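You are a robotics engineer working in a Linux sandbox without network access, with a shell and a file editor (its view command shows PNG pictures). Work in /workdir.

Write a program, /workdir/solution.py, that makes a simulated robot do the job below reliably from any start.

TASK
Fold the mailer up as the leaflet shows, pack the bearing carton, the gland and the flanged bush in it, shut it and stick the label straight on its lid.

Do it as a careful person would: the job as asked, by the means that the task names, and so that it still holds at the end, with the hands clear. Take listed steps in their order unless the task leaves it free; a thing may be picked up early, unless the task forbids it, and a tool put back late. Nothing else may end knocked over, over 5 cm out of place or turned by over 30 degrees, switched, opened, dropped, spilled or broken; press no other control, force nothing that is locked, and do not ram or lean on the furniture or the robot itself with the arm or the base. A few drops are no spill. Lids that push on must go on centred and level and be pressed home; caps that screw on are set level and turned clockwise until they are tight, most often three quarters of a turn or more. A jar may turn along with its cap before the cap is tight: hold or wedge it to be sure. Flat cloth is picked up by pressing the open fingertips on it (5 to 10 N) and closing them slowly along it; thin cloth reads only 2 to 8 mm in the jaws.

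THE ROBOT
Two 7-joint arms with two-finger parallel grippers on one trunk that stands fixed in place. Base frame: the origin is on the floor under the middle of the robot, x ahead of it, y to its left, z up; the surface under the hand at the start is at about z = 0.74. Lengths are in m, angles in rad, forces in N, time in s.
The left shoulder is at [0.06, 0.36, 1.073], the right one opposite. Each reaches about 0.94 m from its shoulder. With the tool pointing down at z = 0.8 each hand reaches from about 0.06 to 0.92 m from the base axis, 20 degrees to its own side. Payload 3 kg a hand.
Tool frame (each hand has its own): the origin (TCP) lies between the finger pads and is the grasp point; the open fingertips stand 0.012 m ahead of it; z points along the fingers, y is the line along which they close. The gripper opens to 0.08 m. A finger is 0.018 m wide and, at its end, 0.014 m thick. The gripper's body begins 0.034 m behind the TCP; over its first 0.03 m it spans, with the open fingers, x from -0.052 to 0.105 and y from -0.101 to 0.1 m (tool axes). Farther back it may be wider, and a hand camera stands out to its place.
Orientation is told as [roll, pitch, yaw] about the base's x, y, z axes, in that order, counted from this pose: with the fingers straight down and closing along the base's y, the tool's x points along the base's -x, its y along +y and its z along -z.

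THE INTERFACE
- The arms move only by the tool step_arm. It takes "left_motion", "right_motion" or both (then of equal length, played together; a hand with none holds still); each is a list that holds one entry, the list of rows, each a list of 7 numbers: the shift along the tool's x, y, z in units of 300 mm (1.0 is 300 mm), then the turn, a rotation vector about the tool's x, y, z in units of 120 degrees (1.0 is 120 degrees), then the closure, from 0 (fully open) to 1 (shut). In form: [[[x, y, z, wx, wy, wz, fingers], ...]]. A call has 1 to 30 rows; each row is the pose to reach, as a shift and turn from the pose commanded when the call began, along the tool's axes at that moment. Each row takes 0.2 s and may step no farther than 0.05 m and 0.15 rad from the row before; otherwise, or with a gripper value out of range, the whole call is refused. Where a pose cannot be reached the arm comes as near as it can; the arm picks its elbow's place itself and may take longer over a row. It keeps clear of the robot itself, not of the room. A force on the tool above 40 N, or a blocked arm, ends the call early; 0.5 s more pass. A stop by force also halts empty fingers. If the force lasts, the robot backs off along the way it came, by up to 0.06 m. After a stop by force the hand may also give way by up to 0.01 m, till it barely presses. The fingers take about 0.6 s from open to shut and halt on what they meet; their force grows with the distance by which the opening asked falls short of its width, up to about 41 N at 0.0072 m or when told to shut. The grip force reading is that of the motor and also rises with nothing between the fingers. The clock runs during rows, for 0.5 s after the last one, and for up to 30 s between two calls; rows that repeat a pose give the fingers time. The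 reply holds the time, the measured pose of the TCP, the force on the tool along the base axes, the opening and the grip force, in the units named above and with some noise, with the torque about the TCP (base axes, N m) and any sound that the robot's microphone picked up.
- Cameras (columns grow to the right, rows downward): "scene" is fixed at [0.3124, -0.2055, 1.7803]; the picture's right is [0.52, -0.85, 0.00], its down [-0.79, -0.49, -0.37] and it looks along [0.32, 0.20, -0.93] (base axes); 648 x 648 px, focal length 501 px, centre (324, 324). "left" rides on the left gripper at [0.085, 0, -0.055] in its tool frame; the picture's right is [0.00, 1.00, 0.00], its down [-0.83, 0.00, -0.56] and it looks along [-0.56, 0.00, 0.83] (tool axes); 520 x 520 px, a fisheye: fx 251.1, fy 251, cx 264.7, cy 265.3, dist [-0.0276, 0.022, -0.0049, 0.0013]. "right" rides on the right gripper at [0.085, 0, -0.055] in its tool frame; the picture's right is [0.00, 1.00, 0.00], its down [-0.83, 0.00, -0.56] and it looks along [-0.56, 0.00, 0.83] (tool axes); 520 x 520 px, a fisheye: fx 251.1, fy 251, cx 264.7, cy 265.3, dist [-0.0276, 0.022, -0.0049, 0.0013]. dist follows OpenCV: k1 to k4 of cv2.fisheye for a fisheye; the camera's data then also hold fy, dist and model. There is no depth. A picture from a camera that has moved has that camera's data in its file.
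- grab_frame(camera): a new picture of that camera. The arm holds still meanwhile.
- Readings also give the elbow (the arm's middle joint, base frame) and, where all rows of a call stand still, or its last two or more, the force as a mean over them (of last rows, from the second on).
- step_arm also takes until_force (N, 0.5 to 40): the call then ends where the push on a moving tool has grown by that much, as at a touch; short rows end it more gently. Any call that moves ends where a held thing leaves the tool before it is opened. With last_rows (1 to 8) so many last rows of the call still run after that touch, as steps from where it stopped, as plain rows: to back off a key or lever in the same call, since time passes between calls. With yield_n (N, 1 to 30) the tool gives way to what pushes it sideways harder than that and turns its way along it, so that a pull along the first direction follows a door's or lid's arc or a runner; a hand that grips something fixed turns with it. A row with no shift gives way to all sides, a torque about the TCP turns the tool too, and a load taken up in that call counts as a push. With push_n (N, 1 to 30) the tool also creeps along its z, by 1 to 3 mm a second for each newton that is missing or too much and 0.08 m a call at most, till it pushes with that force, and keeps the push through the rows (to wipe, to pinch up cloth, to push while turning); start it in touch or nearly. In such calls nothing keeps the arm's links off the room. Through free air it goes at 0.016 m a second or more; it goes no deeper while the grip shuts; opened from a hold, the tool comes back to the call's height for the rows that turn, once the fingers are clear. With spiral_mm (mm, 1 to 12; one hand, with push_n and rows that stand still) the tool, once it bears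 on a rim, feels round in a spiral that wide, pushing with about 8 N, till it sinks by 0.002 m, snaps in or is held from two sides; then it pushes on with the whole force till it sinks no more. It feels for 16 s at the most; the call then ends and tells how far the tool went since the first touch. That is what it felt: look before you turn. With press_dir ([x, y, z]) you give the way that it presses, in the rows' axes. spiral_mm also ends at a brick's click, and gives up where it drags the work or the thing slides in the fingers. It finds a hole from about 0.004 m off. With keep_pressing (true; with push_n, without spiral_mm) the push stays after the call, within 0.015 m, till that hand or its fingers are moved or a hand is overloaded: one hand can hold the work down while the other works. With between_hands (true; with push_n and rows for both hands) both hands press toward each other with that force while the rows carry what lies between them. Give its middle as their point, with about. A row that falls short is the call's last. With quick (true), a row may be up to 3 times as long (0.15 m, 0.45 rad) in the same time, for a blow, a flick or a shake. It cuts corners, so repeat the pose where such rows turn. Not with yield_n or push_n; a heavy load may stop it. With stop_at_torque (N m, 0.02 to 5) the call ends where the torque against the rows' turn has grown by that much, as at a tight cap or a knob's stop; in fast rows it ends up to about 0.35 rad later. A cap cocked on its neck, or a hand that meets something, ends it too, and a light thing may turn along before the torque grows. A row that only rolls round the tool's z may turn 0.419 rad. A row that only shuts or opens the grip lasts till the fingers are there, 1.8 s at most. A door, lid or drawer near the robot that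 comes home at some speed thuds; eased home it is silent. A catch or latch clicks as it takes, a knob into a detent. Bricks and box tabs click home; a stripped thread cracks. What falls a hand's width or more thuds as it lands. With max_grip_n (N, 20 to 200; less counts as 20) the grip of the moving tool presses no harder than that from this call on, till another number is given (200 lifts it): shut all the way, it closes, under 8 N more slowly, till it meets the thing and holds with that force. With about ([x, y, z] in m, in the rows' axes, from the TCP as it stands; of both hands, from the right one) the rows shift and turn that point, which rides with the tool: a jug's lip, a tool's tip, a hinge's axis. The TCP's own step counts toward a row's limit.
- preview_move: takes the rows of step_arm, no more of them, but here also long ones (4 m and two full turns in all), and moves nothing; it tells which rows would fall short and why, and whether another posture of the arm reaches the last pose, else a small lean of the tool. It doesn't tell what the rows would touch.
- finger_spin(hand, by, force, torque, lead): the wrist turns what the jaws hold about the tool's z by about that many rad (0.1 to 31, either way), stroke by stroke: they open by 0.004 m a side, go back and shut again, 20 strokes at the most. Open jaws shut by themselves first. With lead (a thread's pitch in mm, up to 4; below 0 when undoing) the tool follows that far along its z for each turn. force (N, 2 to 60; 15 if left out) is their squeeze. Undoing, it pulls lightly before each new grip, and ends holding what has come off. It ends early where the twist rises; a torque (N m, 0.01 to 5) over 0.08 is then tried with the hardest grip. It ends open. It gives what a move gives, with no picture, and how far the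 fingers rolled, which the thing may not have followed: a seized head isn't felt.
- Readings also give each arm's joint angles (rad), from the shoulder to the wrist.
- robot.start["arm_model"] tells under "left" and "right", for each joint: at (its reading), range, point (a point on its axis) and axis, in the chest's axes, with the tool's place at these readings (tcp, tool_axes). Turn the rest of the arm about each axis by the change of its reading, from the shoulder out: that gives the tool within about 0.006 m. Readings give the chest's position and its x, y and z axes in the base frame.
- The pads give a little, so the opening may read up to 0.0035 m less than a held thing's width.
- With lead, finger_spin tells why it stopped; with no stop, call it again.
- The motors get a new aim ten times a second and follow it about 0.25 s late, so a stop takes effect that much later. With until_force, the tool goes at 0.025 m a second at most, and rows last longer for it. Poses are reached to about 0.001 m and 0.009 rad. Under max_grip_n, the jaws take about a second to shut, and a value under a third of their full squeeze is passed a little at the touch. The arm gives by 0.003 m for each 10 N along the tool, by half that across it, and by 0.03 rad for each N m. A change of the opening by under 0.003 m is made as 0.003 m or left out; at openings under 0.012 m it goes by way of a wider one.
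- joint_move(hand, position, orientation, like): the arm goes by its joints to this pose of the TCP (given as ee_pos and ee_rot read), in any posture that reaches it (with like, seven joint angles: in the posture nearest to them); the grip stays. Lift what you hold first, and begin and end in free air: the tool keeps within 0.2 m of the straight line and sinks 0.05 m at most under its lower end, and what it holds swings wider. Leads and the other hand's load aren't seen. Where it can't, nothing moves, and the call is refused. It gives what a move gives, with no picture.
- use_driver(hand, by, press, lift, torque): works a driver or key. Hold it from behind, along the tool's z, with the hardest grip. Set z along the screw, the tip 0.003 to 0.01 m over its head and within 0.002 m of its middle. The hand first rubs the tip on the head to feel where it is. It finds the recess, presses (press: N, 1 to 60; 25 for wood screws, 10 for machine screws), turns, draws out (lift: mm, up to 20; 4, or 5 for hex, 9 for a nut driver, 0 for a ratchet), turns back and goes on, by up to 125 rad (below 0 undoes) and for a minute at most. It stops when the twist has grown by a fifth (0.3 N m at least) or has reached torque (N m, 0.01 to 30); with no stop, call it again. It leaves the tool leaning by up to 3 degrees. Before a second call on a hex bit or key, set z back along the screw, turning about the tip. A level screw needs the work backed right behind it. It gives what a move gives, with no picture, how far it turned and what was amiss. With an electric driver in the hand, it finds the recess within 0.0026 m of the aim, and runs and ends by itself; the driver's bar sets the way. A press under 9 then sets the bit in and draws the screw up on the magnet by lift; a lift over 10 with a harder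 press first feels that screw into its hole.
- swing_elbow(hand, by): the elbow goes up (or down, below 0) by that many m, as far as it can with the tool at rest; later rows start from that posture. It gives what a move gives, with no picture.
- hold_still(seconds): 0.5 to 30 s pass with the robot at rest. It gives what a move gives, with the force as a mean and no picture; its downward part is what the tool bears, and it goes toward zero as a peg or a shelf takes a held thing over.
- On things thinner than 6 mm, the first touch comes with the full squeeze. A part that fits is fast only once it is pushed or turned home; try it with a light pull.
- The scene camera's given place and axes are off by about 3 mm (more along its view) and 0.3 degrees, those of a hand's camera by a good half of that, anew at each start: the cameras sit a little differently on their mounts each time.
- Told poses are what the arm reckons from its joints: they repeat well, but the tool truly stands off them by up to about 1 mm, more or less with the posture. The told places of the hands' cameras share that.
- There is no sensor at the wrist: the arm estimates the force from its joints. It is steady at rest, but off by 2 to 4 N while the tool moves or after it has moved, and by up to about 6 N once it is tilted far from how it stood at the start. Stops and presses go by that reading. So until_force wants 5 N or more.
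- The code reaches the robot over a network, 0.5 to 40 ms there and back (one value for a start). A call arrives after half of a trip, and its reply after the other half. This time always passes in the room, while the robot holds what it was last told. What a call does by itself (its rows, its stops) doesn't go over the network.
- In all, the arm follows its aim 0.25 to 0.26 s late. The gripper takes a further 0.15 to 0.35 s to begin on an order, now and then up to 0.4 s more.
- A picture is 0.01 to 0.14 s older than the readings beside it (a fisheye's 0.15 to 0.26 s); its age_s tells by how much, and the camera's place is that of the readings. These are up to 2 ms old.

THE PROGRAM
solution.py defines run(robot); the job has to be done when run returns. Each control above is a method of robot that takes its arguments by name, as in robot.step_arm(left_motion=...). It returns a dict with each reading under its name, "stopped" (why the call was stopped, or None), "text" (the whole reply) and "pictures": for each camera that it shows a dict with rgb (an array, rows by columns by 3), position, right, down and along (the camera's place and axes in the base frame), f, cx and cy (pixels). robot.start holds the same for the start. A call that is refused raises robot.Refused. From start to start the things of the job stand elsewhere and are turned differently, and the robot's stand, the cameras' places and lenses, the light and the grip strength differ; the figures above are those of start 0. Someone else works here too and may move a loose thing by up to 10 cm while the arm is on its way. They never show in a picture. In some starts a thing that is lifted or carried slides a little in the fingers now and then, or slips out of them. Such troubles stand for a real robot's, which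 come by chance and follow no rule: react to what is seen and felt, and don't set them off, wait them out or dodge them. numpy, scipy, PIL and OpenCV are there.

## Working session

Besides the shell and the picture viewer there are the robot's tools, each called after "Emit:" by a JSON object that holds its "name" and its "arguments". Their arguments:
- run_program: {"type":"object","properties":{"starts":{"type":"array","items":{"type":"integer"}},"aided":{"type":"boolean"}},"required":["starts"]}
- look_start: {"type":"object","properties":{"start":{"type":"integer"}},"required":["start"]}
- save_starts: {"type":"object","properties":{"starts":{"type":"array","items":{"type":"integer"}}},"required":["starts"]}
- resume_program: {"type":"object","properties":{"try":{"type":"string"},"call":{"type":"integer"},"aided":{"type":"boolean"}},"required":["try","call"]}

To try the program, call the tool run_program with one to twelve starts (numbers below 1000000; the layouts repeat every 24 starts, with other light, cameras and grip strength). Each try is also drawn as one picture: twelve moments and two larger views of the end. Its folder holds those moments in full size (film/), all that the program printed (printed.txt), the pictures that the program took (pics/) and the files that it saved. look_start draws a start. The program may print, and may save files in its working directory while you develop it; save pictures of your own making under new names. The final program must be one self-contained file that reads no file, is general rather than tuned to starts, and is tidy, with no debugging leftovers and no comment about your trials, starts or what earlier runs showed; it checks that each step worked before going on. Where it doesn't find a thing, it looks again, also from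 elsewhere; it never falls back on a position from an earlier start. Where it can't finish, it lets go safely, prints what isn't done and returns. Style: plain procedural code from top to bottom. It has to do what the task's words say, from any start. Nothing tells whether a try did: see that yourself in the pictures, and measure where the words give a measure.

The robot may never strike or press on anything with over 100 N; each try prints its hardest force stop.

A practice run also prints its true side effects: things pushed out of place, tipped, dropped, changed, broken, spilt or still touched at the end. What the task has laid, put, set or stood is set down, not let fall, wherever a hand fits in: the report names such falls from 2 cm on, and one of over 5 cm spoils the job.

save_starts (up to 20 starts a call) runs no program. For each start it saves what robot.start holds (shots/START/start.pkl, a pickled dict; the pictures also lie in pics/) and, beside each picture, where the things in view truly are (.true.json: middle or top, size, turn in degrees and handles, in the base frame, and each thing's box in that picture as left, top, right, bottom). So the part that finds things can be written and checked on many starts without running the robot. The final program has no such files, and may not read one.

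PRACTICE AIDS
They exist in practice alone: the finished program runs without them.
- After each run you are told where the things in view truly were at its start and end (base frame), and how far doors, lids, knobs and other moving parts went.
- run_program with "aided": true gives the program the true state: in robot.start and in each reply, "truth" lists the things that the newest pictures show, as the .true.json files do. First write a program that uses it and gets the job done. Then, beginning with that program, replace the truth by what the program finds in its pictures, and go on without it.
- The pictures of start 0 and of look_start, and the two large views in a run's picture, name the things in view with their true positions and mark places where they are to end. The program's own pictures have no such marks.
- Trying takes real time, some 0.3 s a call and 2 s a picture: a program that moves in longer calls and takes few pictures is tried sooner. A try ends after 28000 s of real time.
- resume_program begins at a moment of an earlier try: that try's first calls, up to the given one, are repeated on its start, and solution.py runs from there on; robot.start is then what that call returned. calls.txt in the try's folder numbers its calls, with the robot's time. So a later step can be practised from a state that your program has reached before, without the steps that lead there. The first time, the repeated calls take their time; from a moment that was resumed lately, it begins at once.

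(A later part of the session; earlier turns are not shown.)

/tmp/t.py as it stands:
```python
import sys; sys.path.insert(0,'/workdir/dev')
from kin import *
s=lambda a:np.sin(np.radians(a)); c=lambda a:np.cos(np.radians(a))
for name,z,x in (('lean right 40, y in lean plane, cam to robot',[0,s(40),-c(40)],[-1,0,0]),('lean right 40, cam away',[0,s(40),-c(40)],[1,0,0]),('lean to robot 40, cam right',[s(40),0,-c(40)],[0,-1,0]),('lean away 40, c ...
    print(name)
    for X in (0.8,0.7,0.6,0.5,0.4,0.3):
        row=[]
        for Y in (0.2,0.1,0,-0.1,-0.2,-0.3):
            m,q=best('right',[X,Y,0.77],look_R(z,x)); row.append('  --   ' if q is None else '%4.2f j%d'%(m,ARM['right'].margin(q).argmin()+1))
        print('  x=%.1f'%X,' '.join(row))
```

```bash
cd /workdir; cat src/b_carry.py; cat src/t7.py
```

```text
# ---------------------------------------------------------------- the flat blank and its surroundings

HALF_OUTLINE = [(0, -123.5), (95, -123.5), (126, -120), (150, -105), (150, -58.5), (163, -58.5), (236, -51.5), (236, 51.5), (163, 58.5),
                (150, 58.5), (150, 105), (126, 120), (112, 138), (143, 175), (143, 211), (87, 232), (82, 280), (65, 296.5), (0, 296.5)]
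TURN_POINT = np.array([0.0, 55.0, 0.0])     # middle of the smallest circle round the blank
CORNER = np.array([150.2, 58.5, 0.0])       # the inside corners between the ears and the side walls
TRUNK_EDGE = 0.17
PART_RADIUS = {'bearing carton': 36, 'gland': 21, 'flanged bush': 19}
PART_WIDTH = {'bearing carton': 50, 'gland': 36, 'flanged bush': 38}
PART_PERIOD = {'bearing carton': 90, 'gland': 60, 'flanged bush': 30}
GRASP_HEIGHT = 7.0


def dense(polygon, spacing):
    corners = np.asarray(polygon, float)
    return np.vstack([np.linspace(a, b, max(1, int(np.ceil(np.linalg.norm(b - a) / spacing))), endpoint=False)
                      for a, b in zip(corners, np.roll(corners, -1, axis=0))])


def blank_outline():
    rim = dense(HALF_OUTLINE + [(-x, y) for x, y in HALF_OUTLINE[-2:0:-1]], 25)
    return np.column_stack([rim, np.zeros(len(rim))])


def distance_to_block(block, positions):
    """Distance (mm, below 0 inside) from positions to a block on the table: a frame and its two half sizes."""
    beyond = np.abs(local(block[:3], positions)[..., :2]) - block[3:]
    return np.linalg.norm(np.maximum(beyond, 0), axis=-1) + np.minimum(beyond.max(axis=-1), 0)


def free_room(scene, positions):
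    return min(distance_to_block(scene[name], positions).min() for name in ('feeder', 'leaflet'))


def work_frame(scene):
    """Where the blank is folded: front wall toward the robot, clear of the leaflet, with room for a hand beside the feeder."""
    outline = blank_outline()
    hand_room = np.array([(x, y, 0) for x in (260, 310, 350) for y in range(-140, 141, 35)])
    spots = [(x, y, -90.0) for x in np.arange(0.34, 0.72, 0.01) for y in np.arange(0.0, 0.24, 0.01)]

    def cost(spot):
        tight = max(0, 20 - free_room(scene, place(spot, np.vstack([outline, hand_room]))))
        overhang = max(0, scene['edge'] + 0.135 - spot[0]) * 1000
        return 20 * tight + 5 * overhang + 1000 * abs(spot[0] - 0.52) + 700 * spot[1]
    return min(spots, key=cost)


def frames_between(a, b):
    """Frames from a (left out) to b, in short steps, turning about the blank's middle."""
    p, q = place(a, TURN_POINT), place(b, TURN_POINT)
    count = int(max(1, np.ceil(np.linalg.norm(q - p) / 0.015), np.ceil(abs(b[2] - a[2]) / 4)))
    return [about_middle(p + t * (q - p), a[2] + t * (b[2] - a[2])) for t in np.arange(1, count + 1) / count]


def about_middle(middle, yaw):
    return (*(middle[:2] - (turn(UP, yaw) @ TURN_POINT)[:2] / 1000), yaw)


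def plan_slide(scene, start, goal):
    """The blank's way to the goal: slide, turn and slide, by the turning place that keeps best clear."""
    outline = blank_outline()
    goal = (goal[0], goal[1], start[2] + wrap(goal[2] - start[2]))
    middle = place(goal, TURN_POINT)

    def room(frame):
        rim = place(frame, outline)
        return min(free_room(scene, rim), 1000 * (rim[:, 0].min() - TRUNK_EDGE), 1000 * (place(frame, TURN_POINT)[0] - scene['edge']) - 60)
    ways = []
    for dx in (0, -0.02, 0.02, -0.04, -0.07, -0.1):
        for dy in (0, -0.03, -0.06):
            for share in (0, 0.3):
                spot = middle + [dx, dy, 0]
                stops = [start, about_middle(spot, start[2] + share * (goal[2] - start[2])), about_middle(spot, goal[2]), goal]
                way = [frame for a, b in zip(stops, stops[1:]) for frame in frames_between(a, b)]
                wanted = np.minimum(18, room(start) + 3 * np.arange(len(way)))
                ways.append((np.maximum(0, wanted - [room(frame) for frame in way]).sum() + 0.1 * len(way), way))
    return min(ways, key=lambda entry: entry[0])[1]


def corner_pose(frame, corner, camera, play_mm, z):
    """The shut fingertips in an inside corner of the blank."""
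    half = (HALF_FINGER, THICK_FINGER) if camera % 180 == 0 else (THICK_FINGER, HALF_FINGER)
    point = (CORNER + [half[0] + play_mm, half[1] + play_mm, 0]) * [*corner, 0] + UP * z
    return tip_pose(frame, point, camera)


def corner_reach(scene, hand, way, corner, camera):
    """For how many frames of the way a hand can stay in that corner."""
    body = np.array([(x, y, 0) for x in (-0.025, 0.025) for y in (-0.101, 0, 0.101)] + [(0.108, 0, 0), (-0.055, 0, 0)])
    first = None
    for count, frame in enumerate(way):
        position, rotation, _ = corner_pose(frame, corner, camera, 4, 0)
        first = yaw_of(hand, position, rotation) - frame[2] if first is None else first
        twist = first + frame[2] - yaw_middle(hand, position)
        across = (position - place(frame, (0, 0, 0)))[1] * -SIDE[hand]
        if abs(twist) > 145 or across < 0.02 or not 0.31 < from_shoulder(hand, position)[0] < 0.86 or free_room(scene, position + body @ rotation.T) < 8:
            return count
    return len(way)


def slide_stroke(scene, way):
    """Takes the blank along as much of the way as one hold in two opposite corners allows."""
    holds = []
    for corner in ((1, 1), (1, -1), (-1, 1), (-1, -1)):
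        hold = {}
        for hand in HANDS:
            own = tuple(SIDE[hand] * c for c in corner)
            count, _, camera = max((corner_reach(scene, hand, way, own, camera), -abs(wrap(way[0][2] + camera - 180)), camera)
                                   for camera in (0, 90, 180, 270))
            hold[hand] = (count, own, camera)
        holds.append((min(entry[0] for entry in hold.values()), hold))
    count, hold = max(holds, key=lambda entry: entry[0])
    if count < 2:
        raise Trouble('no room for the hands to slide the mailer')

    def poses(hand, frames, play_mm, z):
        return [corner_pose(frame, *hold[hand][1:], play_mm, z) for frame in frames]
    travel_both({hand: poses(hand, way[:1], 9, 12)[0] for hand in HANDS})
    move_both({hand: poses(hand, way[:1], 9, 4) + poses(hand, way[:1], 9, 0.3) for hand in HANDS}, step=3)
    if all(measured(hand)[0][2] - S['aim'][hand][0][2] < 0.002 for hand in HANDS):
        move_both({hand: poses(hand, way[:1], 1, 0.3) for hand in HANDS}, step=3); st('caged', way[0])
        move_both({hand: poses(hand, way[1:count], 1, 0.3) for hand in HANDS}, step=16, swing=4.5); st('slid %d/%d' % (count, len(way)), way[count - 1])
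        move_both({hand: poses(hand, way[count - 1:count], 6, 0.3) for hand in HANDS}, step=3)
    move_both({hand: [raised(S['aim'][hand], 90)] for hand in HANDS})


# ---------------------------------------------------------------- the parts

def part_pose(position, z, grasp, gap):
    camera, lean = grasp
    return tip_pose((position[0], position[1], 0), (0, 0, z), camera, camera + 180, lean, gap=gap)


def choose_grasp(name, parts):
    """The heading of the hand's camera, and the lean that a part near the left shoulder calls for."""
    part = parts[name]
    reach, azimuth = from_shoulder('left', part)

    def lean(camera):
        return max(0, 0.335 - reach) / 0.0036 / max(0.1, cos(camera - azimuth - 180))

    def cost(camera):
        fingers = [part[:2] + heading(camera + side)[:2] * 0.048 for side in (90, -90)]
        near = min([1000 * np.linalg.norm(finger - other[:2]) - PART_RADIUS[key]
                    for finger in fingers for key, other in parts.items() if key != name] + [16])
        return abs(wrap(camera - azimuth - 180)) / 20 + max(0, lean(camera) - 30) - near
    camera = min((part[2] + turns for turns in range(0, 360, PART_PERIOD[name])), key=cost)
    return camera, min(38, lean(camera))


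def pick_part(name, parts):
    """Takes a part from the table with the left hand. Returns the grasp."""
    grasp = choose_grasp(name, parts)
    travel('left', part_pose(parts[name], 30, grasp, 80), 90)
    move('left', part_pose(parts[name], GRASP_HEIGHT, grasp, 80), step=8)
    grip('left', 0, 3, max_grip_n=20)
    if not 15 < opening('left') < PART_WIDTH[name] + 8:
        raise Trouble('the %s is not in the fingers' % name)
    return grasp


def parking_spot(scene, way, name, parts):
    """None if the part is out of the blank's way and in easy reach, else the nearest free spot that is."""
    cage = [(x, y, 0) for x in (-180, 180) for y in (-90, 90)]
    finger = [(-270, y, 0) for y in (-30, 0, 30)]
    swept = np.vstack([place(frame, np.vstack([blank_outline(), cage])) for frame in way] + [place(way[-1], finger)])[:, :2]

    def clear(spot, margin):
        return (spot[1] > way[-1][1] + 0.2 and from_shoulder('left', spot)[0] > 0.31 + margin / 1000
                and 1000 * np.linalg.norm(swept - spot, axis=1).min() > PART_RADIUS[name] + margin)
    here = parts[name][:2]
    if clear(here, 25):
        return None
    spots = [np.array([x, y]) for x in np.arange(scene['edge'] + 0.06, 0.8, 0.02) for y in np.arange(0.2, scene['end'] - 0.05, 0.02)]
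    spots = [spot for spot in spots if clear(spot, 40) and distance_to_block(scene['leaflet'], np.array([*spot, TABLE])) > 130
             and all(np.linalg.norm(spot - other[:2]) > 0.1 for key, other in parts.items() if key != name)]
    if not spots:
        raise Trouble('no free spot for the %s' % name)
    return min(spots, key=lambda spot: np.linalg.norm(spot - here))


def park_part(name, parts, spot):
    grasp = pick_part(name, parts)
    travel('left', part_pose(spot, GRASP_HEIGHT + 6, grasp, 0), 42)
    move('left', part_pose(spot, GRASP_HEIGHT + 0.3, grasp, 0), step=3)
    let_go('left', PART_WIDTH[name] + 24)
    move('left', raised(S['aim']['left'], 45))
def keep(cam,name):
    pic=note(S['robot'].grab_frame(camera=cam))['pictures'][cam]
    pickle.dump((pic,S['last']),open(name+'.pkl','wb'))
def main():
    O=(0,0,0)
    travel_both({h:tip_pose(O,(490,-SIDE[h]*380,320),-90*SIDE[h],90*SIDE[h],12,gap=80) for h in HANDS},330)
    for c in ('scene','left','right'): keep(c,'a_'+c)
    F=true_frame()
    travel_both({h:tip_pose(O,(max(430,F[0]*1000-20),F[1]*1000-SIDE[h]*190,230),180,gap=80) for h in HANDS},240)
    for c in ('left','right'): keep(c,'b_'+c)
```

```bash
cd /workdir; cat src/c_fold.py
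```

```text
# ---------------------------------------------------------------- folding

WALL_HINGE, WALL_HEIGHT = 59.0, 64.5
EAR_HINGE, EAR_LENGTH = 94.9, 55.0
SIDE_HINGE = 98.3
MID = 1.5           # mm, half the card's thickness
PINCH_X, PINCH_ROLL = 76.0, 10.0
PINCH_FORCE = 32
LIFT_DEPTH = 17.0
CLAMP_RADIUS = 34.0


def outward(hand):
    return 90 - 90 * SIDE[hand]


def front_pose(frame, hand, point, tilt, roll, gap, offset=(0, 0, 0), twist=0.0):
    """A hand whose fingers close across the front wall: tilted toward the robot, and rolled to its own side.

    The offset (mm: outward, toward the lid, along the fingers) names the place in the hand that lies at the point.
    """
    lean = turn(UP, frame[2] + twist) @ turn((1, 0, 0), tilt) @ turn((0, 1, 0), roll * SIDE[hand])
    return place(frame, point) - lean @ (np.multiply(offset, (SIDE[hand], 1, -1))) / 1000, lean @ turn(UP, outward(hand) + 180) @ DOWN_POSE, gap


def front_point(hand, angle, radius, outside=0.0):
    return (SIDE[hand] * PINCH_X, -WALL_HINGE - radius * cos(angle) - outside * sin(angle), MID + radius * sin(angle) - outside * cos(angle))


def pinch_pose(frame, hand, angle=90, radius=52, gap=0, roll=PINCH_ROLL):
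    return front_pose(frame, hand, front_point(hand, angle, radius), 90 - angle, roll, gap)


def tipped(frame, holder, angle, waypoint):
    """A waypoint that goes along when the mailer is tipped about the floor's edge on the holding hand's side."""
    pivot = place(frame, (SIDE[holder] * SIDE_HINGE, 0, 0))
    tip = turn(heading(frame[2] + 90), SIDE[holder] * angle)
    return pivot + tip @ (waypoint[0] - pivot), tip @ waypoint[1], waypoint[2]


def floor_pose(frame, z):
    return tip_pose(frame, (-50, 20, z), 180, 180, 18, -HALF_FINGER)


def raise_front_wall(frame):
    """The left hand holds the floor down. A right finger lifts the front wall where it overhangs the table, takes it and stands it upright."""
    def pushing(angle, tilt, beyond=-0.5, gap=80, back=0):
        return front_pose(frame, 'right', front_point('right', angle, WALL_HEIGHT + beyond, MID), tilt, 0, gap, (0, -gap / 2, TIP - LIFT_DEPTH + back))

    def pinching(angle):
        return pinch_pose(frame, 'right', angle, WALL_HEIGHT + TIP - LIFT_DEPTH, roll=0)
    travel_both({'left': floor_pose(frame, 18), 'right': pushing(0, 17, 5, back=38)}, 90)
    move_both({'left': [floor_pose(frame, 6)], 'right': [pushing(0, 17, 5, back=22)]}, step=6)
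    move_both({'left': [floor_pose(frame, -3)], 'right': [pushing(0, 17, 5)]}, step=2.5); st('beside', frame)
    move('right', pushing(0, 17, -1), step=2); st('bite', frame)
    move('right', pushing(8, 24, -1), pushing(16, 32, -1), pushing(26, 40), step=4, swing=3); st('lifted', frame)
    move('right', *[pushing(angle, min(40, 90 - angle)) for angle in (34, 42, 50, 55)], step=6); st('pushed', frame)
    move('right', *[pushing(55, 35, gap=gap) for gap in (68, 56, 44, 32, 20, 8)], *[pinching(55)] * 3, max_grip_n=200); st('pinched', frame)
    move('left', raised(S['aim']['left'], 90)); st('alone', frame)
    move('right', *[pinching(angle) for angle in (62, 70, 80, 90)], step=6); st('upright', frame)


def carry_by_wall(frame):
    move('right', pinch_pose(frame, 'right', radius=WALL_HEIGHT + TIP - LIFT_DEPTH + 0.5, roll=0), step=20); st('slid', frame)


def take_front_wall(frame, hand, radius=52, angle=90):
    travel(hand, pinch_pose(frame, hand, angle, 90, 30), 120)
    move(hand, pinch_pose(frame, hand, angle, radius + 6, 30), step=12)
    move(hand, pinch_pose(frame, hand, angle, radius, 30), step=2)
    grip(hand, 0, 3, max_grip_n=PINCH_FORCE); st('taken', frame)


def leave_front_wall(frame, hand):
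    let_go(hand, 30)
    move(hand, pinch_pose(frame, hand, 90, 120, 30))


def fold_front_ear(frame, hand):
    """The shut fingers sweep the upright front wall's ear round, nearly onto the wall; it springs back to square."""
    side = SIDE[hand]

    def sweep(angle, z=40):
        ahead = MID + 9.3 * abs(sin(angle)) + 17 * abs(cos(angle))
        point = (side * (EAR_HINGE + 38 * cos(angle) + ahead * sin(angle)), -WALL_HINGE + 38 * sin(angle) - ahead * cos(angle), z)
        return tip_pose(frame, point, outward(hand), outward(hand), 20)
    travel(hand, sweep(-15, 75), 100)
    move(hand, sweep(-15), *[sweep(angle) for angle in range(0, 166, 15)], sweep(172), sweep(176), sweep(176), step=14); st('swept', frame)
    move(hand, *[sweep(angle) for angle in (160, 140, 120, 100, 80)], sweep(80, 90), step=20); st('rest', frame)


def back_ear_pose(frame, hand, angle, lean, under=0.0, radius=EAR_LENGTH):
    """The shut fingers' inner side touches the flat back wall's ear at a radius, with the tips `under` mm beyond that."""
    reach = radius * cos(angle) + MID * sin(angle) - under * sin(lean)
    z = MID + radius * sin(angle) - MID * cos(angle) - under * cos(lean)
    return tip_pose(frame, (SIDE[hand] * (EAR_HINGE + reach), 84, z), outward(hand), outward(hand), lean, HALF_FINGER)


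def fold_back_ear(frame, hand):
    """The other hand tips the blank so that the fingers get under the back ear, and they fold it right over."""
    holder = OTHER[hand]
    hold = S['aim'][holder]

    def ear(tip, *pose):
        return tipped(frame, holder, tip, back_ear_pose(frame, hand, *pose))
    travel(hand, ear(8, 0, 33, 0, EAR_LENGTH + 30), 100)
    move(holder, tipped(frame, holder, 8, hold), swing=3); st('tipped', frame)
    move(hand, ear(8, 0, 33, 17, EAR_LENGTH + 12), ear(8, 0, 33, 17, EAR_LENGTH + 1), step=8)
    steps = [(8, 8, 33, 16), (8, 18, 33, 14), (8, 28, 33, 12), (6, 38, 31, 11), (3, 50, 28, 11), (0, 62, 20, 11)]
    move_both({hand: [ear(*step) for step in steps], holder: [tipped(frame, holder, step[0], hold) for step in steps]}, step=8); st('ear up', frame)
    over = [ear(0, angle, 0, 0, EAR_LENGTH - 11) for angle in (90, 105, 120, 135, 150, 162, 171, 176, 176)]
    move(hand, ear(0, 76, 10, 11), *over, step=12); st('over', frame)
    move(hand, *over[4::-1], ear(0, 80, 0, -30), step=20); st('rest', frame)


def raise_back_wall(frame, hand):
    """The hand takes the standing back ear and swings the back wall up by it. The blank gives a little under the pull."""
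    def holding(angle, gap=0):
        hinge = WALL_HINGE - np.interp(angle, (0, 20, 68, 96), (0, 11, 13, 2))
        point = (SIDE[hand] * EAR_HINGE, hinge + 41 * cos(angle) - 47 * sin(angle), MID + 41 * sin(angle) + 47 * cos(angle))
        return tip_pose(frame, point, -90, -90, np.interp(angle, (68, 96), (-12, 15)), gap=gap, depth=TIP)
    move(OTHER[hand], pinch_pose(frame, OTHER[hand], 78, CLAMP_RADIUS), swing=4)
    travel(hand, raised(holding(0, 44), 35), 110)
    move(hand, holding(0, 44), step=12)
    grip(hand, 0, 3, max_grip_n=20); st('ear held', frame)
    move(hand, *[holding(angle) for angle in (*range(4, 97, 4), 96, 92, 89)], step=6); st('back up' + walls(frame), frame)


def clamp_walls(frame, hand):
    """The hand that holds the front wall leans it in, so that its body presses the back ear down and keeps the back wall up."""
    move(hand, *[pinch_pose(frame, hand, angle, CLAMP_RADIUS) for angle in (88, 94.5)], raised(pinch_pose(frame, hand, 94.5, CLAMP_RADIUS), -5),
         step=2, swing=1.5); st('clamped' + walls(frame), frame)
    let_go(OTHER[hand], 30)
    move(OTHER[hand], raised(S['aim'][OTHER[hand]], 70)); st('off' + walls(frame), frame)


def side_point(outer, top, inner, radius):
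    """A point (outward, up) on the underside of a side's inner wall, for the angles of the side's three creases."""
    angle = outer + top + inner
    return (SIDE_HINGE + 65 * cos(outer) + 6.7 * cos(outer + top) + radius * cos(angle) + MID * sin(angle),
            MID + 65 * sin(outer) + 6.7 * sin(outer + top) + radius * sin(angle) - MID * cos(angle))


def side_pose(frame, hand, point, lean, gap, back, depth=0.0):
    return tip_pose(frame, (SIDE[hand] * point[0], -5, point[1]), -90, outward(hand), lean, back, gap, depth)


def raise_side(frame, hand):
    """The other hand tips the mailer so that a finger gets under the side, and it creases the outer wall upright."""
    holder = OTHER[hand]
    hold = S['aim'][holder]

    def pushing(tip, outer, flex, radius=61):
        lean = np.clip(72 - outer, -8, 38) + tip * 0.5
        return tipped(frame, holder, tip, side_pose(frame, hand, side_point(outer, flex, flex, radius), lean, 80, -40, 19))
    travel(hand, pushing(7, 0, 0, 85), 130)
    move(holder, tipped(frame, holder, 7, hold), swing=3); st('tipped', frame)
    move(hand, pushing(7, 0, 0, 63), step=8); st('under', frame)
    steps = [(7, 2, 2), (4, 6, 6), (0, 14, 8)]
    move_both({hand: [pushing(*step) for step in steps], holder: [tipped(frame, holder, step[0], hold) for step in steps]}, step=7); st('level', frame)
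    move(hand, *[pushing(0, outer, 8) for outer in (22, 30, 40, 50, 60, 70, 77, 84)], step=11); st('raised', frame)
    move(hand, *[pushing(0, outer, 2) for outer in (70, 55, 40)], side_pose(frame, hand, (235, 160), 20, 80, -40), step=18); st('rest', frame)


def loosen_clamp(frame, hand):
    """The clamping fingers open a little, so that the front wall leans out of the way of the side's top."""
    move(hand, *[(*raised(S['aim'][hand], -2)[:2], 8)] * 4, step=2); st('loose' + walls(frame), frame)


def rolling_pose(frame, hand, angle):
    """The inner finger's back, and then its pad, on the inner wall that has been rolled over by this angle in all."""
    top = min(angle - 98, 98)
    lean = np.interp(angle, (185, 245), (15, -4))
    point = side_point(90, top, angle - 90 - top, np.interp(angle, (110, 140, 205, 240), (40, 18, 18, 46)))
    gap = 40 if angle < 175 else (SIDE_HINGE + 2 - point[0] + max(0, (point[1] - 66) * sin(lean))) / cos(lean)
    return side_pose(frame, hand, point, lean, gap, gap / 2 + (THICK_FINGER if angle < 180 - lean else 0))


def squeezing_pose(frame, hand, inner, z, gap=None):
    """The inner fingertip low on the inner wall, the outer finger's root on the outer wall's top."""
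    width = max(11, (SIDE_HINGE + MID - inner) * cos(7) + (67 - z) * sin(7))
    return side_pose(frame, hand, (inner, z), -7, width if gap is None else gap, width / 2)


def roll_side(frame, hand):
    """The fingers roll the inner wall over the ears, draw its tabs to their slots, and the palm presses them in till they click."""
    def upright(outer):
        return raised(side_pose(frame, hand, side_point(outer, 4, 4, 61), 15, 40, 20 + THICK_FINGER), -20)

    def palm(z):
        return side_pose(frame, hand, (95.5, z - TIP), 0, 24, 0)
    move(hand, *[side_pose(frame, hand, (215, z), 20, 40, 20 + THICK_FINGER) for z in (140, 80)])
    move(hand, *[upright(outer) for outer in (45, 55, 65, 75, 85, 90)], step=12); st('up', frame)
    move(hand, *[rolling_pose(frame, hand, angle) for angle in (110, 125, 140, 160, 170)], step=8); st('a170' + tab(hand) + walls(frame), frame)
    way = [rolling_pose(frame, hand, angle) for angle in (180, 190, 200, 215, 230, 240, 247)]
    for _ in range(4):
        drawing = [(79, 22), (82, 22), (85, 22.5), (88, 23), (91, 23), (92, 23, 8), (92, 23, 5), (92, 23, 0), (92, 23, 0)]
        move(hand, *way, *[squeezing_pose(frame, hand, *at) for at in drawing], step=7, max_grip_n=40); st('closed' + tab(hand) + walls(frame), frame)
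        move(hand, *[squeezing_pose(frame, hand, 92, z, 0) for z in (23, 23, 15, 15, 15, 22.5)], step=2, max_grip_n=20); st('pushed' + tab(hand) + walls(frame), frame)
        move(hand, *[palm(z) for z in (35, 35, 35, 35, 27.5, 27.5, 38)], step=2); st('palm' + tab(hand) + walls(frame), frame)
        if clicks():
            move(hand, raised(S['aim'][hand], 80)); st('off', frame)
            return
        way = []
    raise Trouble('the tabs of the %s side did not click' % hand)
```

```bash
cd /workdir; cat src/d_lid.py src/e_label.py src/dbg.py; for t in 1 2 3 4 5 6; do echo "# t$t"; cat src/t$t.py; done; cat dev/mk.sh dev/log.sh dev/cam.py
```

```text
# ---------------------------------------------------------------- packing

PACKING = {'gland': (-49, -22, 12, 15), 'flanged bush': (49, -22, 12, 15), 'bearing carton': (0, -2, 0, 24)}


def packing_pose(frame, name, above=0.0, gap=0.0):
    x, y, lean, z = PACKING[name]
    return tip_pose(frame, (x, y, z + above), -90, 180 if x > 0 else 0, lean, gap=gap)


def pack_part(frame, name, parts):
    pick_part(name, parts)
    beside = [tip_pose(frame, point, -90) for point in ((-265, 20, 90), (-175, -12, 90))]
    if local(frame, S['aim']['left'][0])[1] > 0:
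        move('left', *route('left', beside[0], 60), beside[1])
    travel('left', packing_pose(frame, name, 70), 100)
    move('left', packing_pose(frame, name, 8), step=16)
    move('left', packing_pose(frame, name), step=3); st('down', frame)
    let_go('left', opening('left') + 7); st('open', frame)
    move('left', raised(S['aim']['left'], 72), *beside[::-1])


# ---------------------------------------------------------------- the lid

LID_HINGE = np.array([0.0, 59.0, 66.6])
LID_LENGTH, TUCK_LENGTH, WING_HINGE = 114.6, 58.0, 87.0


def wing_pose(frame, hand, x, y, gap, z=128):
    """A hand that comes from its own side, with the fingers closing across the upright lid."""
    return tip_pose(frame, (SIDE[hand] * (x + 3.5), y, z), outward(hand), outward(hand), 66, gap=gap)


def fold_wing(frame, hand):
    """The front finger sweeps the wing round, and the fingers then squeeze it flat on the lid."""
    def sweep(angle, z=128):
        return wing_pose(frame, hand, WING_HINGE + 44 * cos(angle) + MID * sin(angle),
                         LID_HINGE[1] - 44 * sin(angle) + MID * cos(angle) + THICK_FINGER + 20, 40, z)
    travel(hand, wing_pose(frame, hand, 175, 110, 40), 190)
    move(hand, sweep(-20), step=25); st('behind', frame)
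    move(hand, *[sweep(angle) for angle in (0, 15, 30, 45, 60, 75, 90)], step=12); st('90', frame)
    move(hand, wing_pose(frame, hand, 62, 49, 40), step=8); st('in', frame)
    move(hand, *[wing_pose(frame, hand, 62, 58 - gap * 9 / 40, gap) for gap in (32, 24, 16, 8, 0, 0)], max_grip_n=200); st('squeezed', frame)


def leave_wing(frame, hand):
    move(hand, *[wing_pose(frame, hand, 62, 58 - gap * 9 / 40, gap) for gap in (12, 12, 24, 40, 40)]); st('opened', frame)
    move(hand, wing_pose(frame, hand, 130, 49, 40), step=14); st('rest', frame)


def lid_point(lid, tuck, radius):
    """A point (Y, z) on the outside of the lid or its tuck, that far from the crease between them (below 0: on the lid)."""
    angle = lid + (tuck if radius > 0 else 0)
    return LID_HINGE[1:] + LID_LENGTH * np.array([-sin(lid), cos(lid)]) + [MID * cos(angle) - radius * sin(angle), MID * sin(angle) + radius * cos(angle)]


def tuck_pose(frame, point, lean, gap, back):
    return tip_pose(frame, (0, *point), 0, -90, lean, back, gap)


def straddling(frame, lid, tuck, reach=42):
    """The fingertips on both faces of the lid's front corner."""
    front, rear = lid_point(lid, tuck, reach), lid_point(lid, tuck, -46)
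    return tuck_pose(frame, (front + rear) / 2, np.degrees(np.arctan2(*(rear - front)[::-1])), np.linalg.norm(rear - front), 0)


def fold_tuck(frame):
    """The right hand's front finger sweeps the tuck over, and the rear one then closes on the lid behind it."""
    def sweep(angle, gap=76):
        back = np.interp(angle, (35, 70), (THICK_FINGER, 0)) + gap / 2
        return tuck_pose(frame, lid_point(0, angle, np.interp(angle, (35, 70), (48, 42))), -32, gap, -back)
    travel('right', sweep(-25), 275); st('behind', frame)
    move('right', *[sweep(angle) for angle in (0, 15, 35, 55, 70)], step=10); st('70', frame)
    move('right', *[sweep(angle) for angle in (85, 100, 110)], step=8); st('110', frame)
    move('right', sweep(110, 66), *[straddling(frame, 0, 110)] * 3, step=6); st('straddled', frame)


def shut_lid(frame):
    def pressing(lid, lean, gap=80):
        return tuck_pose(frame, lid_point(lid, 0, -46), lean, gap, gap / 2)
    for lids in ((8, 16, 24, 32), (38, 44, 50), (55, 60, 64)):
        move('right', *[straddling(frame, lid, 110) for lid in lids], step=9, swing=4); st('lid %d' % lids[-1], frame)
    move('right', pressing(65, 20, 60), pressing(67, 10, 76), step=4, swing=4); st('open', frame)
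    move('right', *[pressing(lid, 0) for lid in (74, 80, 86, 90)], step=5, swing=4); st('lid 90', frame)
    move('right', raised(pressing(90, 0), -3), step=1); st('pressed', frame)
    move('right', raised(pressing(90, 0), 80), step=10); st('off', frame)


# ---------------------------------------------------------------- the label

LABEL_LENGTH, LABEL_FLAP = 80.0, 26.7
FEEDER_TOP, LID_TOP, LID_MIDDLE = 75.3, 68.3, 1.7
LABEL_TILT = 22.0


def label_roll(label):
    """The sideways lean that keeps the right hand from leaning toward its own shoulder."""
    return 32.0 if wrap(label[2] + 90 - from_shoulder('right', label)[1]) > -14 else -32.0


def label_pose(frame, roll, edge, gap, depth=15.0):
    """The label's near edge (Y, z) lies on the front finger's pad, `depth` mm from its tip."""
    lean = turn(UP, frame[2]) @ turn((1, 0, 0), LABEL_TILT) @ turn((0, 1, 0), roll)
    return (place(frame, (0, *edge)) + lean @ (0, gap / 2, TIP - depth) / 1000, lean @ turn(UP, 0 if roll > 0 else 180) @ DOWN_POSE, gap)


def label_edge(far_edge, top, *angles):
    """Where the label's near edge is when its thirds slope up by these angles from its far edge."""
    return np.array([far_edge - LABEL_FLAP * cos(np.array(angles)).sum(), top + LABEL_FLAP * sin(np.array(angles)).sum()])


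def take_label(label, roll):
    def lifting(angle, gap=70, depth=15, clear=0):
        return label_pose(label, roll, label_edge(LABEL_LENGTH / 2 - clear, FEEDER_TOP, angle, 0, 0), gap, depth)
    upright = 90 - LABEL_TILT
    travel('right', raised(lifting(0, clear=14), 30), 170); lab('over', label)
    move('right', lifting(0, 70, 24, 10), lifting(0, 70, 24, 3), step=8); lab('beside', label)
    move('right', lifting(0), lifting(20), step=4); lab('20', label)
    move('right', lifting(40), lifting(55), lifting(upright), step=5); lab('up', label)
    move('right', *[lifting(upright, gap) for gap in (56, 42, 28, 16, 8, 0, 0, 0)], max_grip_n=20); lab('pinched', label)
    for angles in ((upright, 30, 0), (upright, 50, 25), (upright, upright, upright)):
        move('right', label_pose(label, roll, label_edge(LABEL_LENGTH / 2 - 8, FEEDER_TOP, *angles), 0), step=8); lab('peel', label)
    move('right', raised(S['aim']['right'], 30)); lab('free', label)


def lay_label(frame, roll):
    def laying(*angles, gap=0):
        return label_pose(frame, roll, label_edge(LID_MIDDLE + LABEL_LENGTH / 2, LID_TOP, *angles), gap)
    upright = 90 - LABEL_TILT
    travel('right', raised(laying(upright, upright, upright), 12), 185); lab('above', frame)
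    for angles in ((upright, upright, upright), (upright, 58, 45), (upright, 45, 20), (upright, 25, 0), (upright, 2, 0)):
        move('right', laying(*angles), step=6); lab('lay %s' % (angles,), frame)
    move('right', *[laying(upright, 2, 0, gap=gap) for gap in (14, 14, 30, 30)]); lab('open', frame)
    move('right', laying(52, 2, 0, gap=30), step=5); lab('52', frame)
    position, rotation, gap = S['aim']['right']
    move('right', (position + heading(frame[2] - 90) * 0.025, rotation, 60), step=5); lab('back', frame)
    move('right', raised(S['aim']['right'], 40)); lab('off', frame)


def press_label(frame, spots):
    for y, gap in spots:
        def pose(z):
            return tip_pose(frame, (0, LID_MIDDLE + y, LID_TOP + z), -90, gap=gap)
        move('right', pose(4), step=12)
        move('right', *[pose(z) for z in (1, -1, -3, -5, -7, -7)]); lab('press', frame)
        move('right', pose(4))
import pickle
SHOW=()
from PIL import Image
def log(*a):
    with open('log.txt', 'a') as f: f.write(' '.join(str(x) for x in a) + '\n')
def report(stop, reply, options):
    if 'until_force' not in options or 'limit' in stop or 'reach' in stop:
        log('STOP', stop[:90], [l[40:200] for l in reply['text'].split('\n') if 'out of reach' in l], [reply[h+'_joint angles'] for h in HANDS])
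def snap(cam, name=None):
    if cam != 'scene': note(S['robot'].hold_still(seconds=0.5))
    pic = note(S['robot'].grab_frame(camera=cam))['pictures'][cam]
    if name:
        pickle.dump((pic, S['last']), open(name + '.pkl', 'wb')); Image.fromarray(pic['rgb']).save(name + '.png')
    return pic
def truth(): return {t['name']: t for t in S['last'].get('truth', [])}
def tangles(): return {n[7:]: t['now'] for n, t in truth().items() if 'now' in t}
PAN = {'front wall': (None, (0, -59), (-1, 0), (0, -91.3)), 'back wall': (None, (0, 59), (1, 0), (0, 91.6)),
       'lid': ('back wall', (0, 124.1), (1, 0), (0, 181.4)), 'tuck flap': ('lid', (0, 238.7), (1, 0), (0, 267.7))}
for s_, n_ in ((1, 'right'), (-1, 'left')):
    PAN[n_ + ' outer wall'] = (None, (s_ * 98.3, 0), (0, -s_), (s_ * 131, 0))
    PAN[n_ + ' wall top'] = (n_ + ' outer wall', (s_ * 163.3, 0), (0, -s_), (s_ * 166.8, 0))
    PAN[n_ + ' inner wall'] = (n_ + ' wall top', (s_ * 170, 0), (0, -s_), (s_ * 202.2, 0))
    PAN[n_ + ' front ear'] = ('front wall', (s_ * 94.9, -92.2), (0, -s_), (s_ * 121.3, -90.1))
    PAN[n_ + ' back ear'] = ('back wall', (s_ * 94.9, 92.3), (0, -s_), (s_ * 121.3, 90.2))
    PAN[n_ + ' lid wing'] = ('lid', (s_ * 86.9, 179.9), (0, -s_), (s_ * 111, 182.1))
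def fkp(name, A, pt):
    pt = np.array(pt, float)
    while name:
        par, pv, ax, _ = PAN[name]; pv = np.array([*pv, 1.5])
        pt = pv + turn([*ax, 0.0], A[name]) @ (pt - pv); name = par
    return pt
def true_frame():
    Tt = truth(); A = tangles(); a = []; b = []
    if 'mailer' in Tt: a.append([0, 0, 1.5]); b.append(Tt['mailer']['centre'])
    for n in A:
        for key, pt, nm in (('pivot', PAN[n][1], PAN[n][0]), ('centre', PAN[n][3], n)):
            try: a.append(fkp(nm, A, [*pt, 1.5])); b.append(Tt['mailer ' + n][key])
            except KeyError: pass
    if not a: return None
    a = np.array(a)[:, :2] / 1000; b = np.array(b)[:, :2]; am = a.mean(0); bm = b.mean(0); a -= am; b = b - bm
    y = np.degrees(np.arctan2((a[:, 0] * b[:, 1] - a[:, 1] * b[:, 0]).sum(), (a * b).sum())) if np.abs(a).max() > 0.04 else Tt['mailer']['yaw']
    return (*(bm - turn(UP, y)[:2, :2] @ am), y)
def short(n): return {'lid': 'lid', 'tuck flap': 'tuck'}.get(n) or ''.join(w[0] for w in n.split())
def st(tag, F, hands=HANDS):
    out = [tag, 't%.1f' % S['last']['time']]
    for h in hands:
        out.append('%s(%.1f %.1f %.1f) F(%.0f %.0f %.0f) g%.1f' % (h[0].upper(), *local(F, measured(h)[0]), *(force(h) @ turn(UP, F[2])), opening(h)))
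    G = true_frame()
    if G: out.append('M(%.1f %.1f %.1f)' % (*local(F, [*G[:2], 0])[:2], wrap(G[2] - F[2])))
    m = truth().get('mailer')
    if m and m['tilt']: out.append('tilt%d' % m['tilt'])
    out.append(' '.join('%s=%.0f' % (short(n), a) for n, a in sorted(tangles().items()) if abs(a) >= 1.5 and (short(n) in SHOW or not SHOW)))
    out += [l[:50] for l in S['last']['text'].split('\n') if 'click' in l or 'thud' in l or 'crack' in l]
    log(*out); remember()
def remember():
    with open('aims.pkl', 'ab') as f: pickle.dump((S['last']['time'], np.r_[measured('left')[0], measured('right')[0]], S['aim']), f)
def recall():
    import glob
    now = np.r_[measured('left')[0], measured('right')[0]]
    for path in sorted(glob.glob('/workdir/runs/*/aims.pkl'))[::-1]:
        f = open(path, 'rb')
        while True:
            try: t, p, aim = pickle.load(f)
            except EOFError: break
            if abs(t - S['last']['time']) < 0.35 and np.abs(p - now).max() < 0.001: S['aim'] = aim; return
    log('NO AIM FOUND')
def run(robot):
    begin(robot)
    if S['last']['time'] > 1: recall()
    try: main()
    except Trouble as e: log('TROUBLE', e); snap('scene', 'trouble')
def hz():
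    t=truth().get('mailer front wall')
    return t and round((t['handles'][0][2] if 'handles' in t else t['centre'][2])*1000-741.5,1)
def see():
    snap('scene'); snap('left'); snap('right'); return true_frame()
def tab(n='left'):
    A=tangles(); 
    try:
        b,t,i=A[n+' outer wall'],A[n+' wall top'],A[n+' inner wall']; a=b+t+i
        return ' [%.1f %.1f %.1f tabX %.1f z %.1f]'%(b,t,i,98.3+65*cos(b)+6.7*cos(b+t)+66*cos(a),1.5+65*sin(b)+6.7*sin(b+t)+66*sin(a))
    except KeyError: return ''
def tilt_of(F,h):
    R=turn(UP,F[2]).T@measured(h)[1]
    return -np.degrees(np.arctan2(R[1,2],-R[2,2]))
def walls(F):
    A=tangles(); T=truth(); bw=A.get('back wall')
    if bw is None:
        for n in ('left','right'):
            e=T.get('mailer %s back ear'%n)
            if e: a=np.array(e['axis'])*np.sign(e['axis'][2])@turn(UP,F[2]); bw=np.degrees(np.arctan2(a[2],a[1]))
    return ' fw %.1f bw %.1f'%(A.get('front wall',0),bw or 0)
# t1
def main():
    global SHOW; SHOW=('lbe','lfe','rbe','rfe')
    F=see()
    take_front_wall(F,'right',CLAMP_RADIUS); leave_front_wall(F,'left'); F=see(); st('seen',F)
    fold_front_ear(F,'left')
    fold_back_ear(F,'left'); F=see(); st('seen',F)
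    raise_back_wall(F,'left')
    clamp_walls(F,'right'); F=see(); st('seen'+walls(F),F)
    raise_side(F,'left'); loosen_clamp(F,'right'); F=see(); st('seen'+walls(F),F)
    roll_side(F,'left'); F=see(); st('seen'+walls(F),F)
    take_front_wall(F,'left',45,87.5); leave_front_wall(F,'right'); F=see(); st('seen'+walls(F),F)
    raise_side(F,'right'); F=see(); st('seen'+walls(F),F)
    roll_side(F,'right'); leave_front_wall(F,'left'); F=see(); st('seen'+walls(F),F)
# t2
def tab(n='left'):
    A=tangles(); 
    try:
        b,t,i=A[n+' outer wall'],A[n+' wall top'],A[n+' inner wall']; a=b+t+i
        return ' [%.1f %.1f %.1f tabX %.1f z %.1f]'%(b,t,i,98.3+65*cos(b)+6.7*cos(b+t)+66*cos(a),1.5+65*sin(b)+6.7*sin(b+t)+66*sin(a))
    except KeyError: return ''
def main():
    F=see(); hand='left'; st('start'+tab(),F,[hand])
    def squeezing(gap, z, lean=-2):
        return side_pose(F, hand, (SIDE_HINGE + MID + 0.5- (68 - z) * sin(lean) / cos(lean), z), lean, gap, -gap / 2)
    def s(tag): st(tag+tab(),F,[hand])
    for gap in (17,14,11):
        move(hand, squeezing(gap, 28,-7), squeezing(gap, 28,-7), step=2); s('g%d' % gap)
    grip(hand, 0, 3, max_grip_n=20); s('squeezed')
    held = S['aim'][hand]
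    for d in (3,6,9):
        move(hand, *[raised(held, -d)] * 2,step=2); s('down %d'%d)
    snap('right','a'); snap('left','b')
    for gap in (15,):
        grip(hand,gap,3); s('open %d'%gap)
    move(hand, squeezing(15, 19,-2), step=2); s('palm')
    move(hand, squeezing(15, 16,-2), step=2); s('palm')
    grip(hand, 0, 3, max_grip_n=200); s('hard')
    held = S['aim'][hand]
    for dx in (2,4,0,-2,-4,0):
        move(hand,(held[0]+heading(F[2])*dx/1000,None,None),(None,None,None),step=2); s('dx %d'%dx)
    move(hand, raised(held, 6))
    let_go(hand, 36); s('open')
    move(hand, raised(S['aim'][hand], 80)); s('off')
# t3
def parts_now():
    T=truth(); return {n:(*T[n]['centre'][:2],T[n]['yaw']+90) for n in PART_WIDTH if n in T}
def where(F):
    T=truth(); log('parts',[(n,np.round(local(F,T[n]['centre'])),T[n].get('tilt')) for n in PART_WIDTH if n in T])
def main():
    global SHOW; SHOW=('lid','tuck','llw','rlw')
    F=see(); P=parts_now(); log(P)
    travel('right',tip_pose(F,(260,-40,200),0),200)
    for n in PACKING:
        pack_part(F,n,P); del P[n]
    F=see(); where(F); st('seen',F)
    take_front_wall(F,'left',50,88.5)
    fold_wing(F,'right')
    note(S['robot'].hold_still(seconds=10)); see(); st('later',F)
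# t4
def ang():
    A=tangles(); return ' '.join('%s %.1f'%(short(n),A[n]) for n in ('lid','tuck flap','left lid wing','right lid wing') if n in A)
def main():
    global SHOW; SHOW=('lid','tuck','llw','rlw')
    F=see(); frame=F; hand='right'
    def sweep(angle, z=128):
        return wing_pose(frame, hand, WING_HINGE + 44 * cos(angle) + MID * sin(angle),
                         LID_HINGE[1] - 44 * sin(angle) + MID * cos(angle) + THICK_FINGER + 20, 40, z)
    travel(hand, wing_pose(frame, hand, 175, 110, 40), 190)
    move(hand, sweep(-20), step=25)
    move(hand, *[sweep(angle) for angle in (0, 15, 30, 45, 60, 75, 90)], step=12)
    def W(x,gap): return wing_pose(frame, hand, x, 60.5-gap/2+gap*0.2*(gap>25), gap)
    for gap,wait in ((18,0),(18,3),(18,12),(13,0),(13,12),(0,0),(0,2)):
        move(hand, W(62,40), step=8)
        move(hand, *[W(62,g) for g in (30,22,gap,gap,gap)], max_grip_n=200); a=ang()+' g%.1f'%opening(hand)
        if wait: note(S['robot'].hold_still(seconds=wait))
        move(hand, W(62,24),W(62,40),W(62,40),W(108,40), step=14); snap('scene'); log(gap,wait,a,'->',ang())
    def B(x,z=135): return tip_pose(F,(x,12,z),-90,-90,20)
    travel(hand,B(45,190),230); move(hand,B(45),step=20)
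    for x in (76,84,92,100):
        move(hand,B(x),step=6); a=ang(); note(S['robot'].hold_still(seconds=3)); move(hand,B(45),step=10); snap('scene'); log('back',x,a,'->',ang())
# t5
def ang():
    A=tangles(); return ' '.join('%s %.1f'%(short(n),A[n]) for n in ('lid','tuck flap','left lid wing','right lid wing') if n in A)
def main():
    global SHOW; SHOW=('lid','tuck','llw','rlw')
    F=see()
    fold_tuck(F); see(); log(ang())
    leave_wing(F,'left'); see(); log(ang())
    shut_lid(F); see(); log(ang())
    note(S['robot'].hold_still(seconds=20)); see(); st('later',F); log(ang())
# t6
N=[0]
def lab(tag,F):
    N[0]+=1; snap('right','l%02d'%N[0]); t=truth().get('label'); G=true_frame() or F
    log(N[0],tag,'t%.1f'%S['last']['time'],'R',np.round(local(F,measured('right')[0]),1),'F',np.round(force('right')@turn(UP,F[2])),'M',np.round(local(F,[*G[:2],0])[:2],1),t and (np.round(local(G,t['centre']),1),round(float(wrap(t['yaw']-G[2])),1),t['tilt'],t['foot_top_z']),tangles().get('lid'),[l for l in S['last']['text'].split('\n') if 'heard' in l])
def main():
    F=see()
    travel('left',tip_pose(F,(-110,0,35),180,180,45),200)
    def drag(z):
        P=lambda x,z: tip_pose(F,(x,2,LID_TOP+z),-90,0,10)
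        travel('right',P(10,8),120); move('right',P(10,z),step=1.5); lab('touch',F); move('right',P(-5,z),step=2); lab('dragged',F); move('right',P(-5,20)); lab('off',F)
    drag(-0.5)
    travel('left',tip_pose(F,(-280,0,200),-90),200)
    F=see()
    travel('right',tip_pose(F,(0,0,90),-90),110)
    press_label(F,((0,0),(27,0),(-27,0)))
    travel('right',tip_pose(F,(60,0,140),-90),110)
    travel('left',tip_pose(F,(-110,0,35),180,180,45),200)
    drag(-1.5)
#!/bin/bash
cd /workdir; cat "$@" > solution.py; python3 -m py_compile solution.py
#!/bin/bash
cd /workdir; date; for d in $(ls -d runs/* | tail -${1:-1}); do echo $d; python3 - $d ${2:-210} <<'PY'
import sys,re,os
d=sys.argv[1]; w=int(sys.argv[2])
calls=[(float(l.split()[1]),int(l.split()[0])) for l in open(d+'/calls.txt') if l[:1].isdigit() and 'grab' not in l]
if os.path.exists(d+'/log.txt'):
  for l in open(d+'/log.txt'):
    m=re.search(r' t(\d+\.?\d*) ',l)
    if m and calls:
        t=float(m[1]); c=min(calls,key=lambda c:(abs(c[0]-t),-c[1]))[1]; l=l.replace(m[0],' #%d '%c)
    print(l.rstrip()[:w])
PY
done
import numpy as np, cv2, pickle
def project(pic, P):
    P=np.asarray(P,float); d=P-np.asarray(pic['position'])
    x=d@np.asarray(pic['right']); y=d@np.asarray(pic['down']); z=d@np.asarray(pic['along'])
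    if pic.get('model')=='fisheye':
        r=np.hypot(x,y); th=np.arctan2(r,z); k=pic['dist']; t2=th*th
        td=th*(1+t2*(k[0]+t2*(k[1]+t2*(k[2]+t2*k[3])))); s=td/np.maximum(r,1e-9)
        return np.stack([pic['f']*x*s+pic['cx'],pic['fy']*y*s+pic['cy']],-1)
    z=np.maximum(z,1e-6)
    return np.stack([pic['f']*x/z+pic['cx'],pic['f']*y/z+pic['cy']],-1)
def ortho(pic,o,ex,ey,xr,yr,res,off=0.0):
    xs=np.arange(xr[0],xr[1],res); ys=np.arange(yr[1],yr[0],-res)
    X,Y=np.meshgrid(xs,ys); P=np.asarray(o)+X[...,None]*np.asarray(ex)+Y[...,None]*np.asarray(ey)
    uv=project(pic,P).astype(np.float32)+off
    return cv2.remap(pic['rgb'],uv[...,0],uv[...,1],cv2.INTER_CUBIC)
def grid(im,xr,yr,res,step=0.01):
    im=im.copy(); ov=im.copy()
    for x in np.arange(np.ceil(xr[0]/step),xr[1]/step):
        c=int(round((x*step-xr[0])/res)); cv2.line(ov,(c,0),(c,im.shape[0]),(255,255,0) if x%5==0 else (255,255,255),1)
        if x%5==0: cv2.putText(im,'%d'%round(x*step*1000),(c+2,12),0,0.45,(0,0,0),1)
    for y in np.arange(np.ceil(yr[0]/step),yr[1]/step):
        c=int(round((yr[1]-y*step)/res)); cv2.line(ov,(0,c),(im.shape[1],c),(255,255,0) if y%5==0 else (255,255,255),1)
        if y%5==0: cv2.putText(im,'%d'%round(y*step*1000),(2,c-2),0,0.45,(0,0,0),1)
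    return cv2.addWeighted(im,0.75,ov,0.25,0)
```

```bash
cd /workdir; ls runs/088_start25 runs/088_start25/* | head -60; cat runs/088_start33/calls.txt; cat runs/088_start33/printed.txt; cat runs/088_start25/calls.txt; ls shots/0 shots/0/pics; cat shots/0/pics/*scene*.true.json | head -120
```

```text
runs/088_start25/a_left.pkl
runs/088_start25/a_right.pkl
runs/088_start25/a_scene.pkl
runs/088_start25/b_left.pkl
runs/088_start25/b_right.pkl
runs/088_start25/calls.txt
runs/088_start25/film.png
runs/088_start25/printed.txt
runs/088_start25/solution.py

runs/088_start25:
a_left.pkl
a_right.pkl
a_scene.pkl
b_left.pkl
b_right.pkl
calls.txt
film
film.png
pics
printed.txt
solution.py

runs/088_start25/film:
00_0s.png
01_0s.png
02_0s.png
03_4s.png
04_4s.png
05_4s.png
06_4s.png
07_4s.png
08_4s.png
09_8s.png
10_8s.png
11_8s.png

runs/088_start25/pics:
000_left.json
000_left.png
000_right.json
000_right.png
000_scene.json
000_scene.png
002_scene.json
002_scene.png
003_left.json
003_left.png
004_right.json
004_right.png
007_left.json
007_left.png
008_right.json
008_right.png
1 3.4 s step_arm
2 3.4 s grab_frame
3 3.4 s grab_frame
4 3.5 s grab_frame
5 6.8 s step_arm
6 6.8 s grab_frame
7 6.8 s grab_frame
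1 3.7 s step_arm
2 3.8 s grab_frame
3 3.8 s grab_frame
4 3.9 s grab_frame
5 6.2 s step_arm
6 7.7 s step_arm
7 7.8 s grab_frame
8 7.8 s grab_frame
shots/0:
pics
start.pkl

shots/0/pics:
000_left.json
000_left.png
000_left.true.json
000_right.json
000_right.png
000_right.true.json
000_scene.json
000_scene.png
000_scene.true.json
{"time_s": 0.0, "things": [{"name": "mailer", "centre": [0.538, -0.005, 0.741], "size": [0.196, 0.118, 0.003], "yaw": -115.0, "tilt": 0, "foot_top_z": [0.74, 0.743], "box": [252, 326, 348, 429]}, {"name": "bearing carton", "centre": [0.711, 0.175, 0.748], "size": [0.05, 0.05, 0.017], "yaw": 6.0, "tilt": 0, "foot_top_z": [0.74, 0.757], "box": [259, 260, 289, 289]}, {"name": "mailer inside", "top": [0.542, -0.007, 0.743], "size": [0.152, 0.091], "yaw": -115.0}, {"name": "gland", "centre": [0.427, 0.275, 0.748], "size": [0.036, 0.042, 0.016], "yaw": -87.0, "tilt": 0, "foot_top_z": [0.74, 0.756], "box": [153, 343, 174, 361]}, {"name": "flanged bush", "centre": [0.621, 0.316, 0.749], "size": [0.038, 0.038, 0.018], "yaw": 151.0, "tilt": 0, "foot_top_z": [0.74, 0.758], "box": [194, 269, 211, 285]}, {"name": "label", "centre": [0.665, -0.417, 0.815], "size": [0.06, 0.08, 0.0], "yaw": -54.0, "tilt": 0, "foot_top_z": [0.815, 0.816], "box": [493, 397, 532, 441]}, {"name": "mailer right lid wing", "centre": [0.657, -0.183, 0.741], "handles": [[0.657, -0.209, 0.741]], "moves": "turns", "axis": [-0.91, 0.42, 0.0], "pivot": [0.665, -0.16, 0.741], "now": 0.0, "shut_open": [90.0, 0.0]}, {"name": "mailer right back ear", "centre": [0.569, -0.153, 0.741], "handles": [[0.557, -0.17, 0.741]], "moves": "turns", "axis": [-0.91, 0.42, 0.0], "pivot": [0.582, -0.13, 0.741], "now": 0.0, "shut_open": [90.0, 0.0]}, {"name": "label feeder", "centre": [0.7, -0.392, 0.777], "size":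 [0.12, 0.118, 0.075], "yaw": -54.0, "tilt": 0, "foot_top_z": [0.74, 0.815], "box": [468, 367, 542, 431]}, {"name": "mailer lid", "centre": [0.703, -0.082, 0.741], "moves": "turns", "axis": [-0.42, -0.91, 0.0], "pivot": [0.651, -0.057, 0.741], "now": -0.0, "shut_open": [90.0, 0.0], "box": [325, 290, 377, 343]}, {"name": "mailer right wall top", "centre": [0.468, -0.157, 0.741], "moves": "turns", "axis": [-0.91, 0.42, 0.0], "pivot": [0.47, -0.153, 0.741], "now": 0.0, "shut_open": [90.0, 0.0], "box": [320, 437, 346, 458]}, {"name": "mailer right outer wall", "centre": [0.483, -0.124, 0.741], "moves": "turns", "axis": [-0.91, 0.42, 0.0], "pivot": [0.497, -0.094, 0.741], "now": -0.0, "shut_open": [90.0, 0.0], "box": [301, 398, 348, 457]}, {"name": "mailer right inner wall", "centre": [0.453, -0.189, 0.741], "handles": [[0.443, -0.211, 0.741]], "moves": "turns", "axis": [-0.91, 0.42, 0.0], "pivot": [0.467, -0.159, 0.741], "now": 0.0, "shut_open": [90.0, 0.0], "box": [322, 442, 348, 484]}, {"name": "mailer back wall", "centre": [0.622, -0.044, 0.741], "moves": "turns", "axis": [-0.42, -0.91, 0.0], "pivot": [0.592, -0.03, 0.741], "now": -0.0, "shut_open": [90.0, 0.0], "box": [299, 312, 348, 397]}, {"name": "mailer tuck flap", "centre": [0.781, -0.118, 0.741], "handles": [[0.8, -0.127, 0.741]], "moves": "turns", "axis": [-0.42, -0.91, 0.0], "pivot": [0.755, -0.106, 0.741], "now": -0.0, "shut_open": [90.0, 0.0], "box": [368, 282, 402, 304]}, {"name": "mailer left inner wall", "centre": [0.624, 0.178, 0.741], "handles": [[0.634, 0.2, 0.741]], "moves": "turns", "axis": [0.91, -0.42, 0.0], "pivot": [0.61, 0.149, 0.741], "now": 0.0, "shut_open": [90.0, 0.0], "box": [225, 283, 280, 328]}]}
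```

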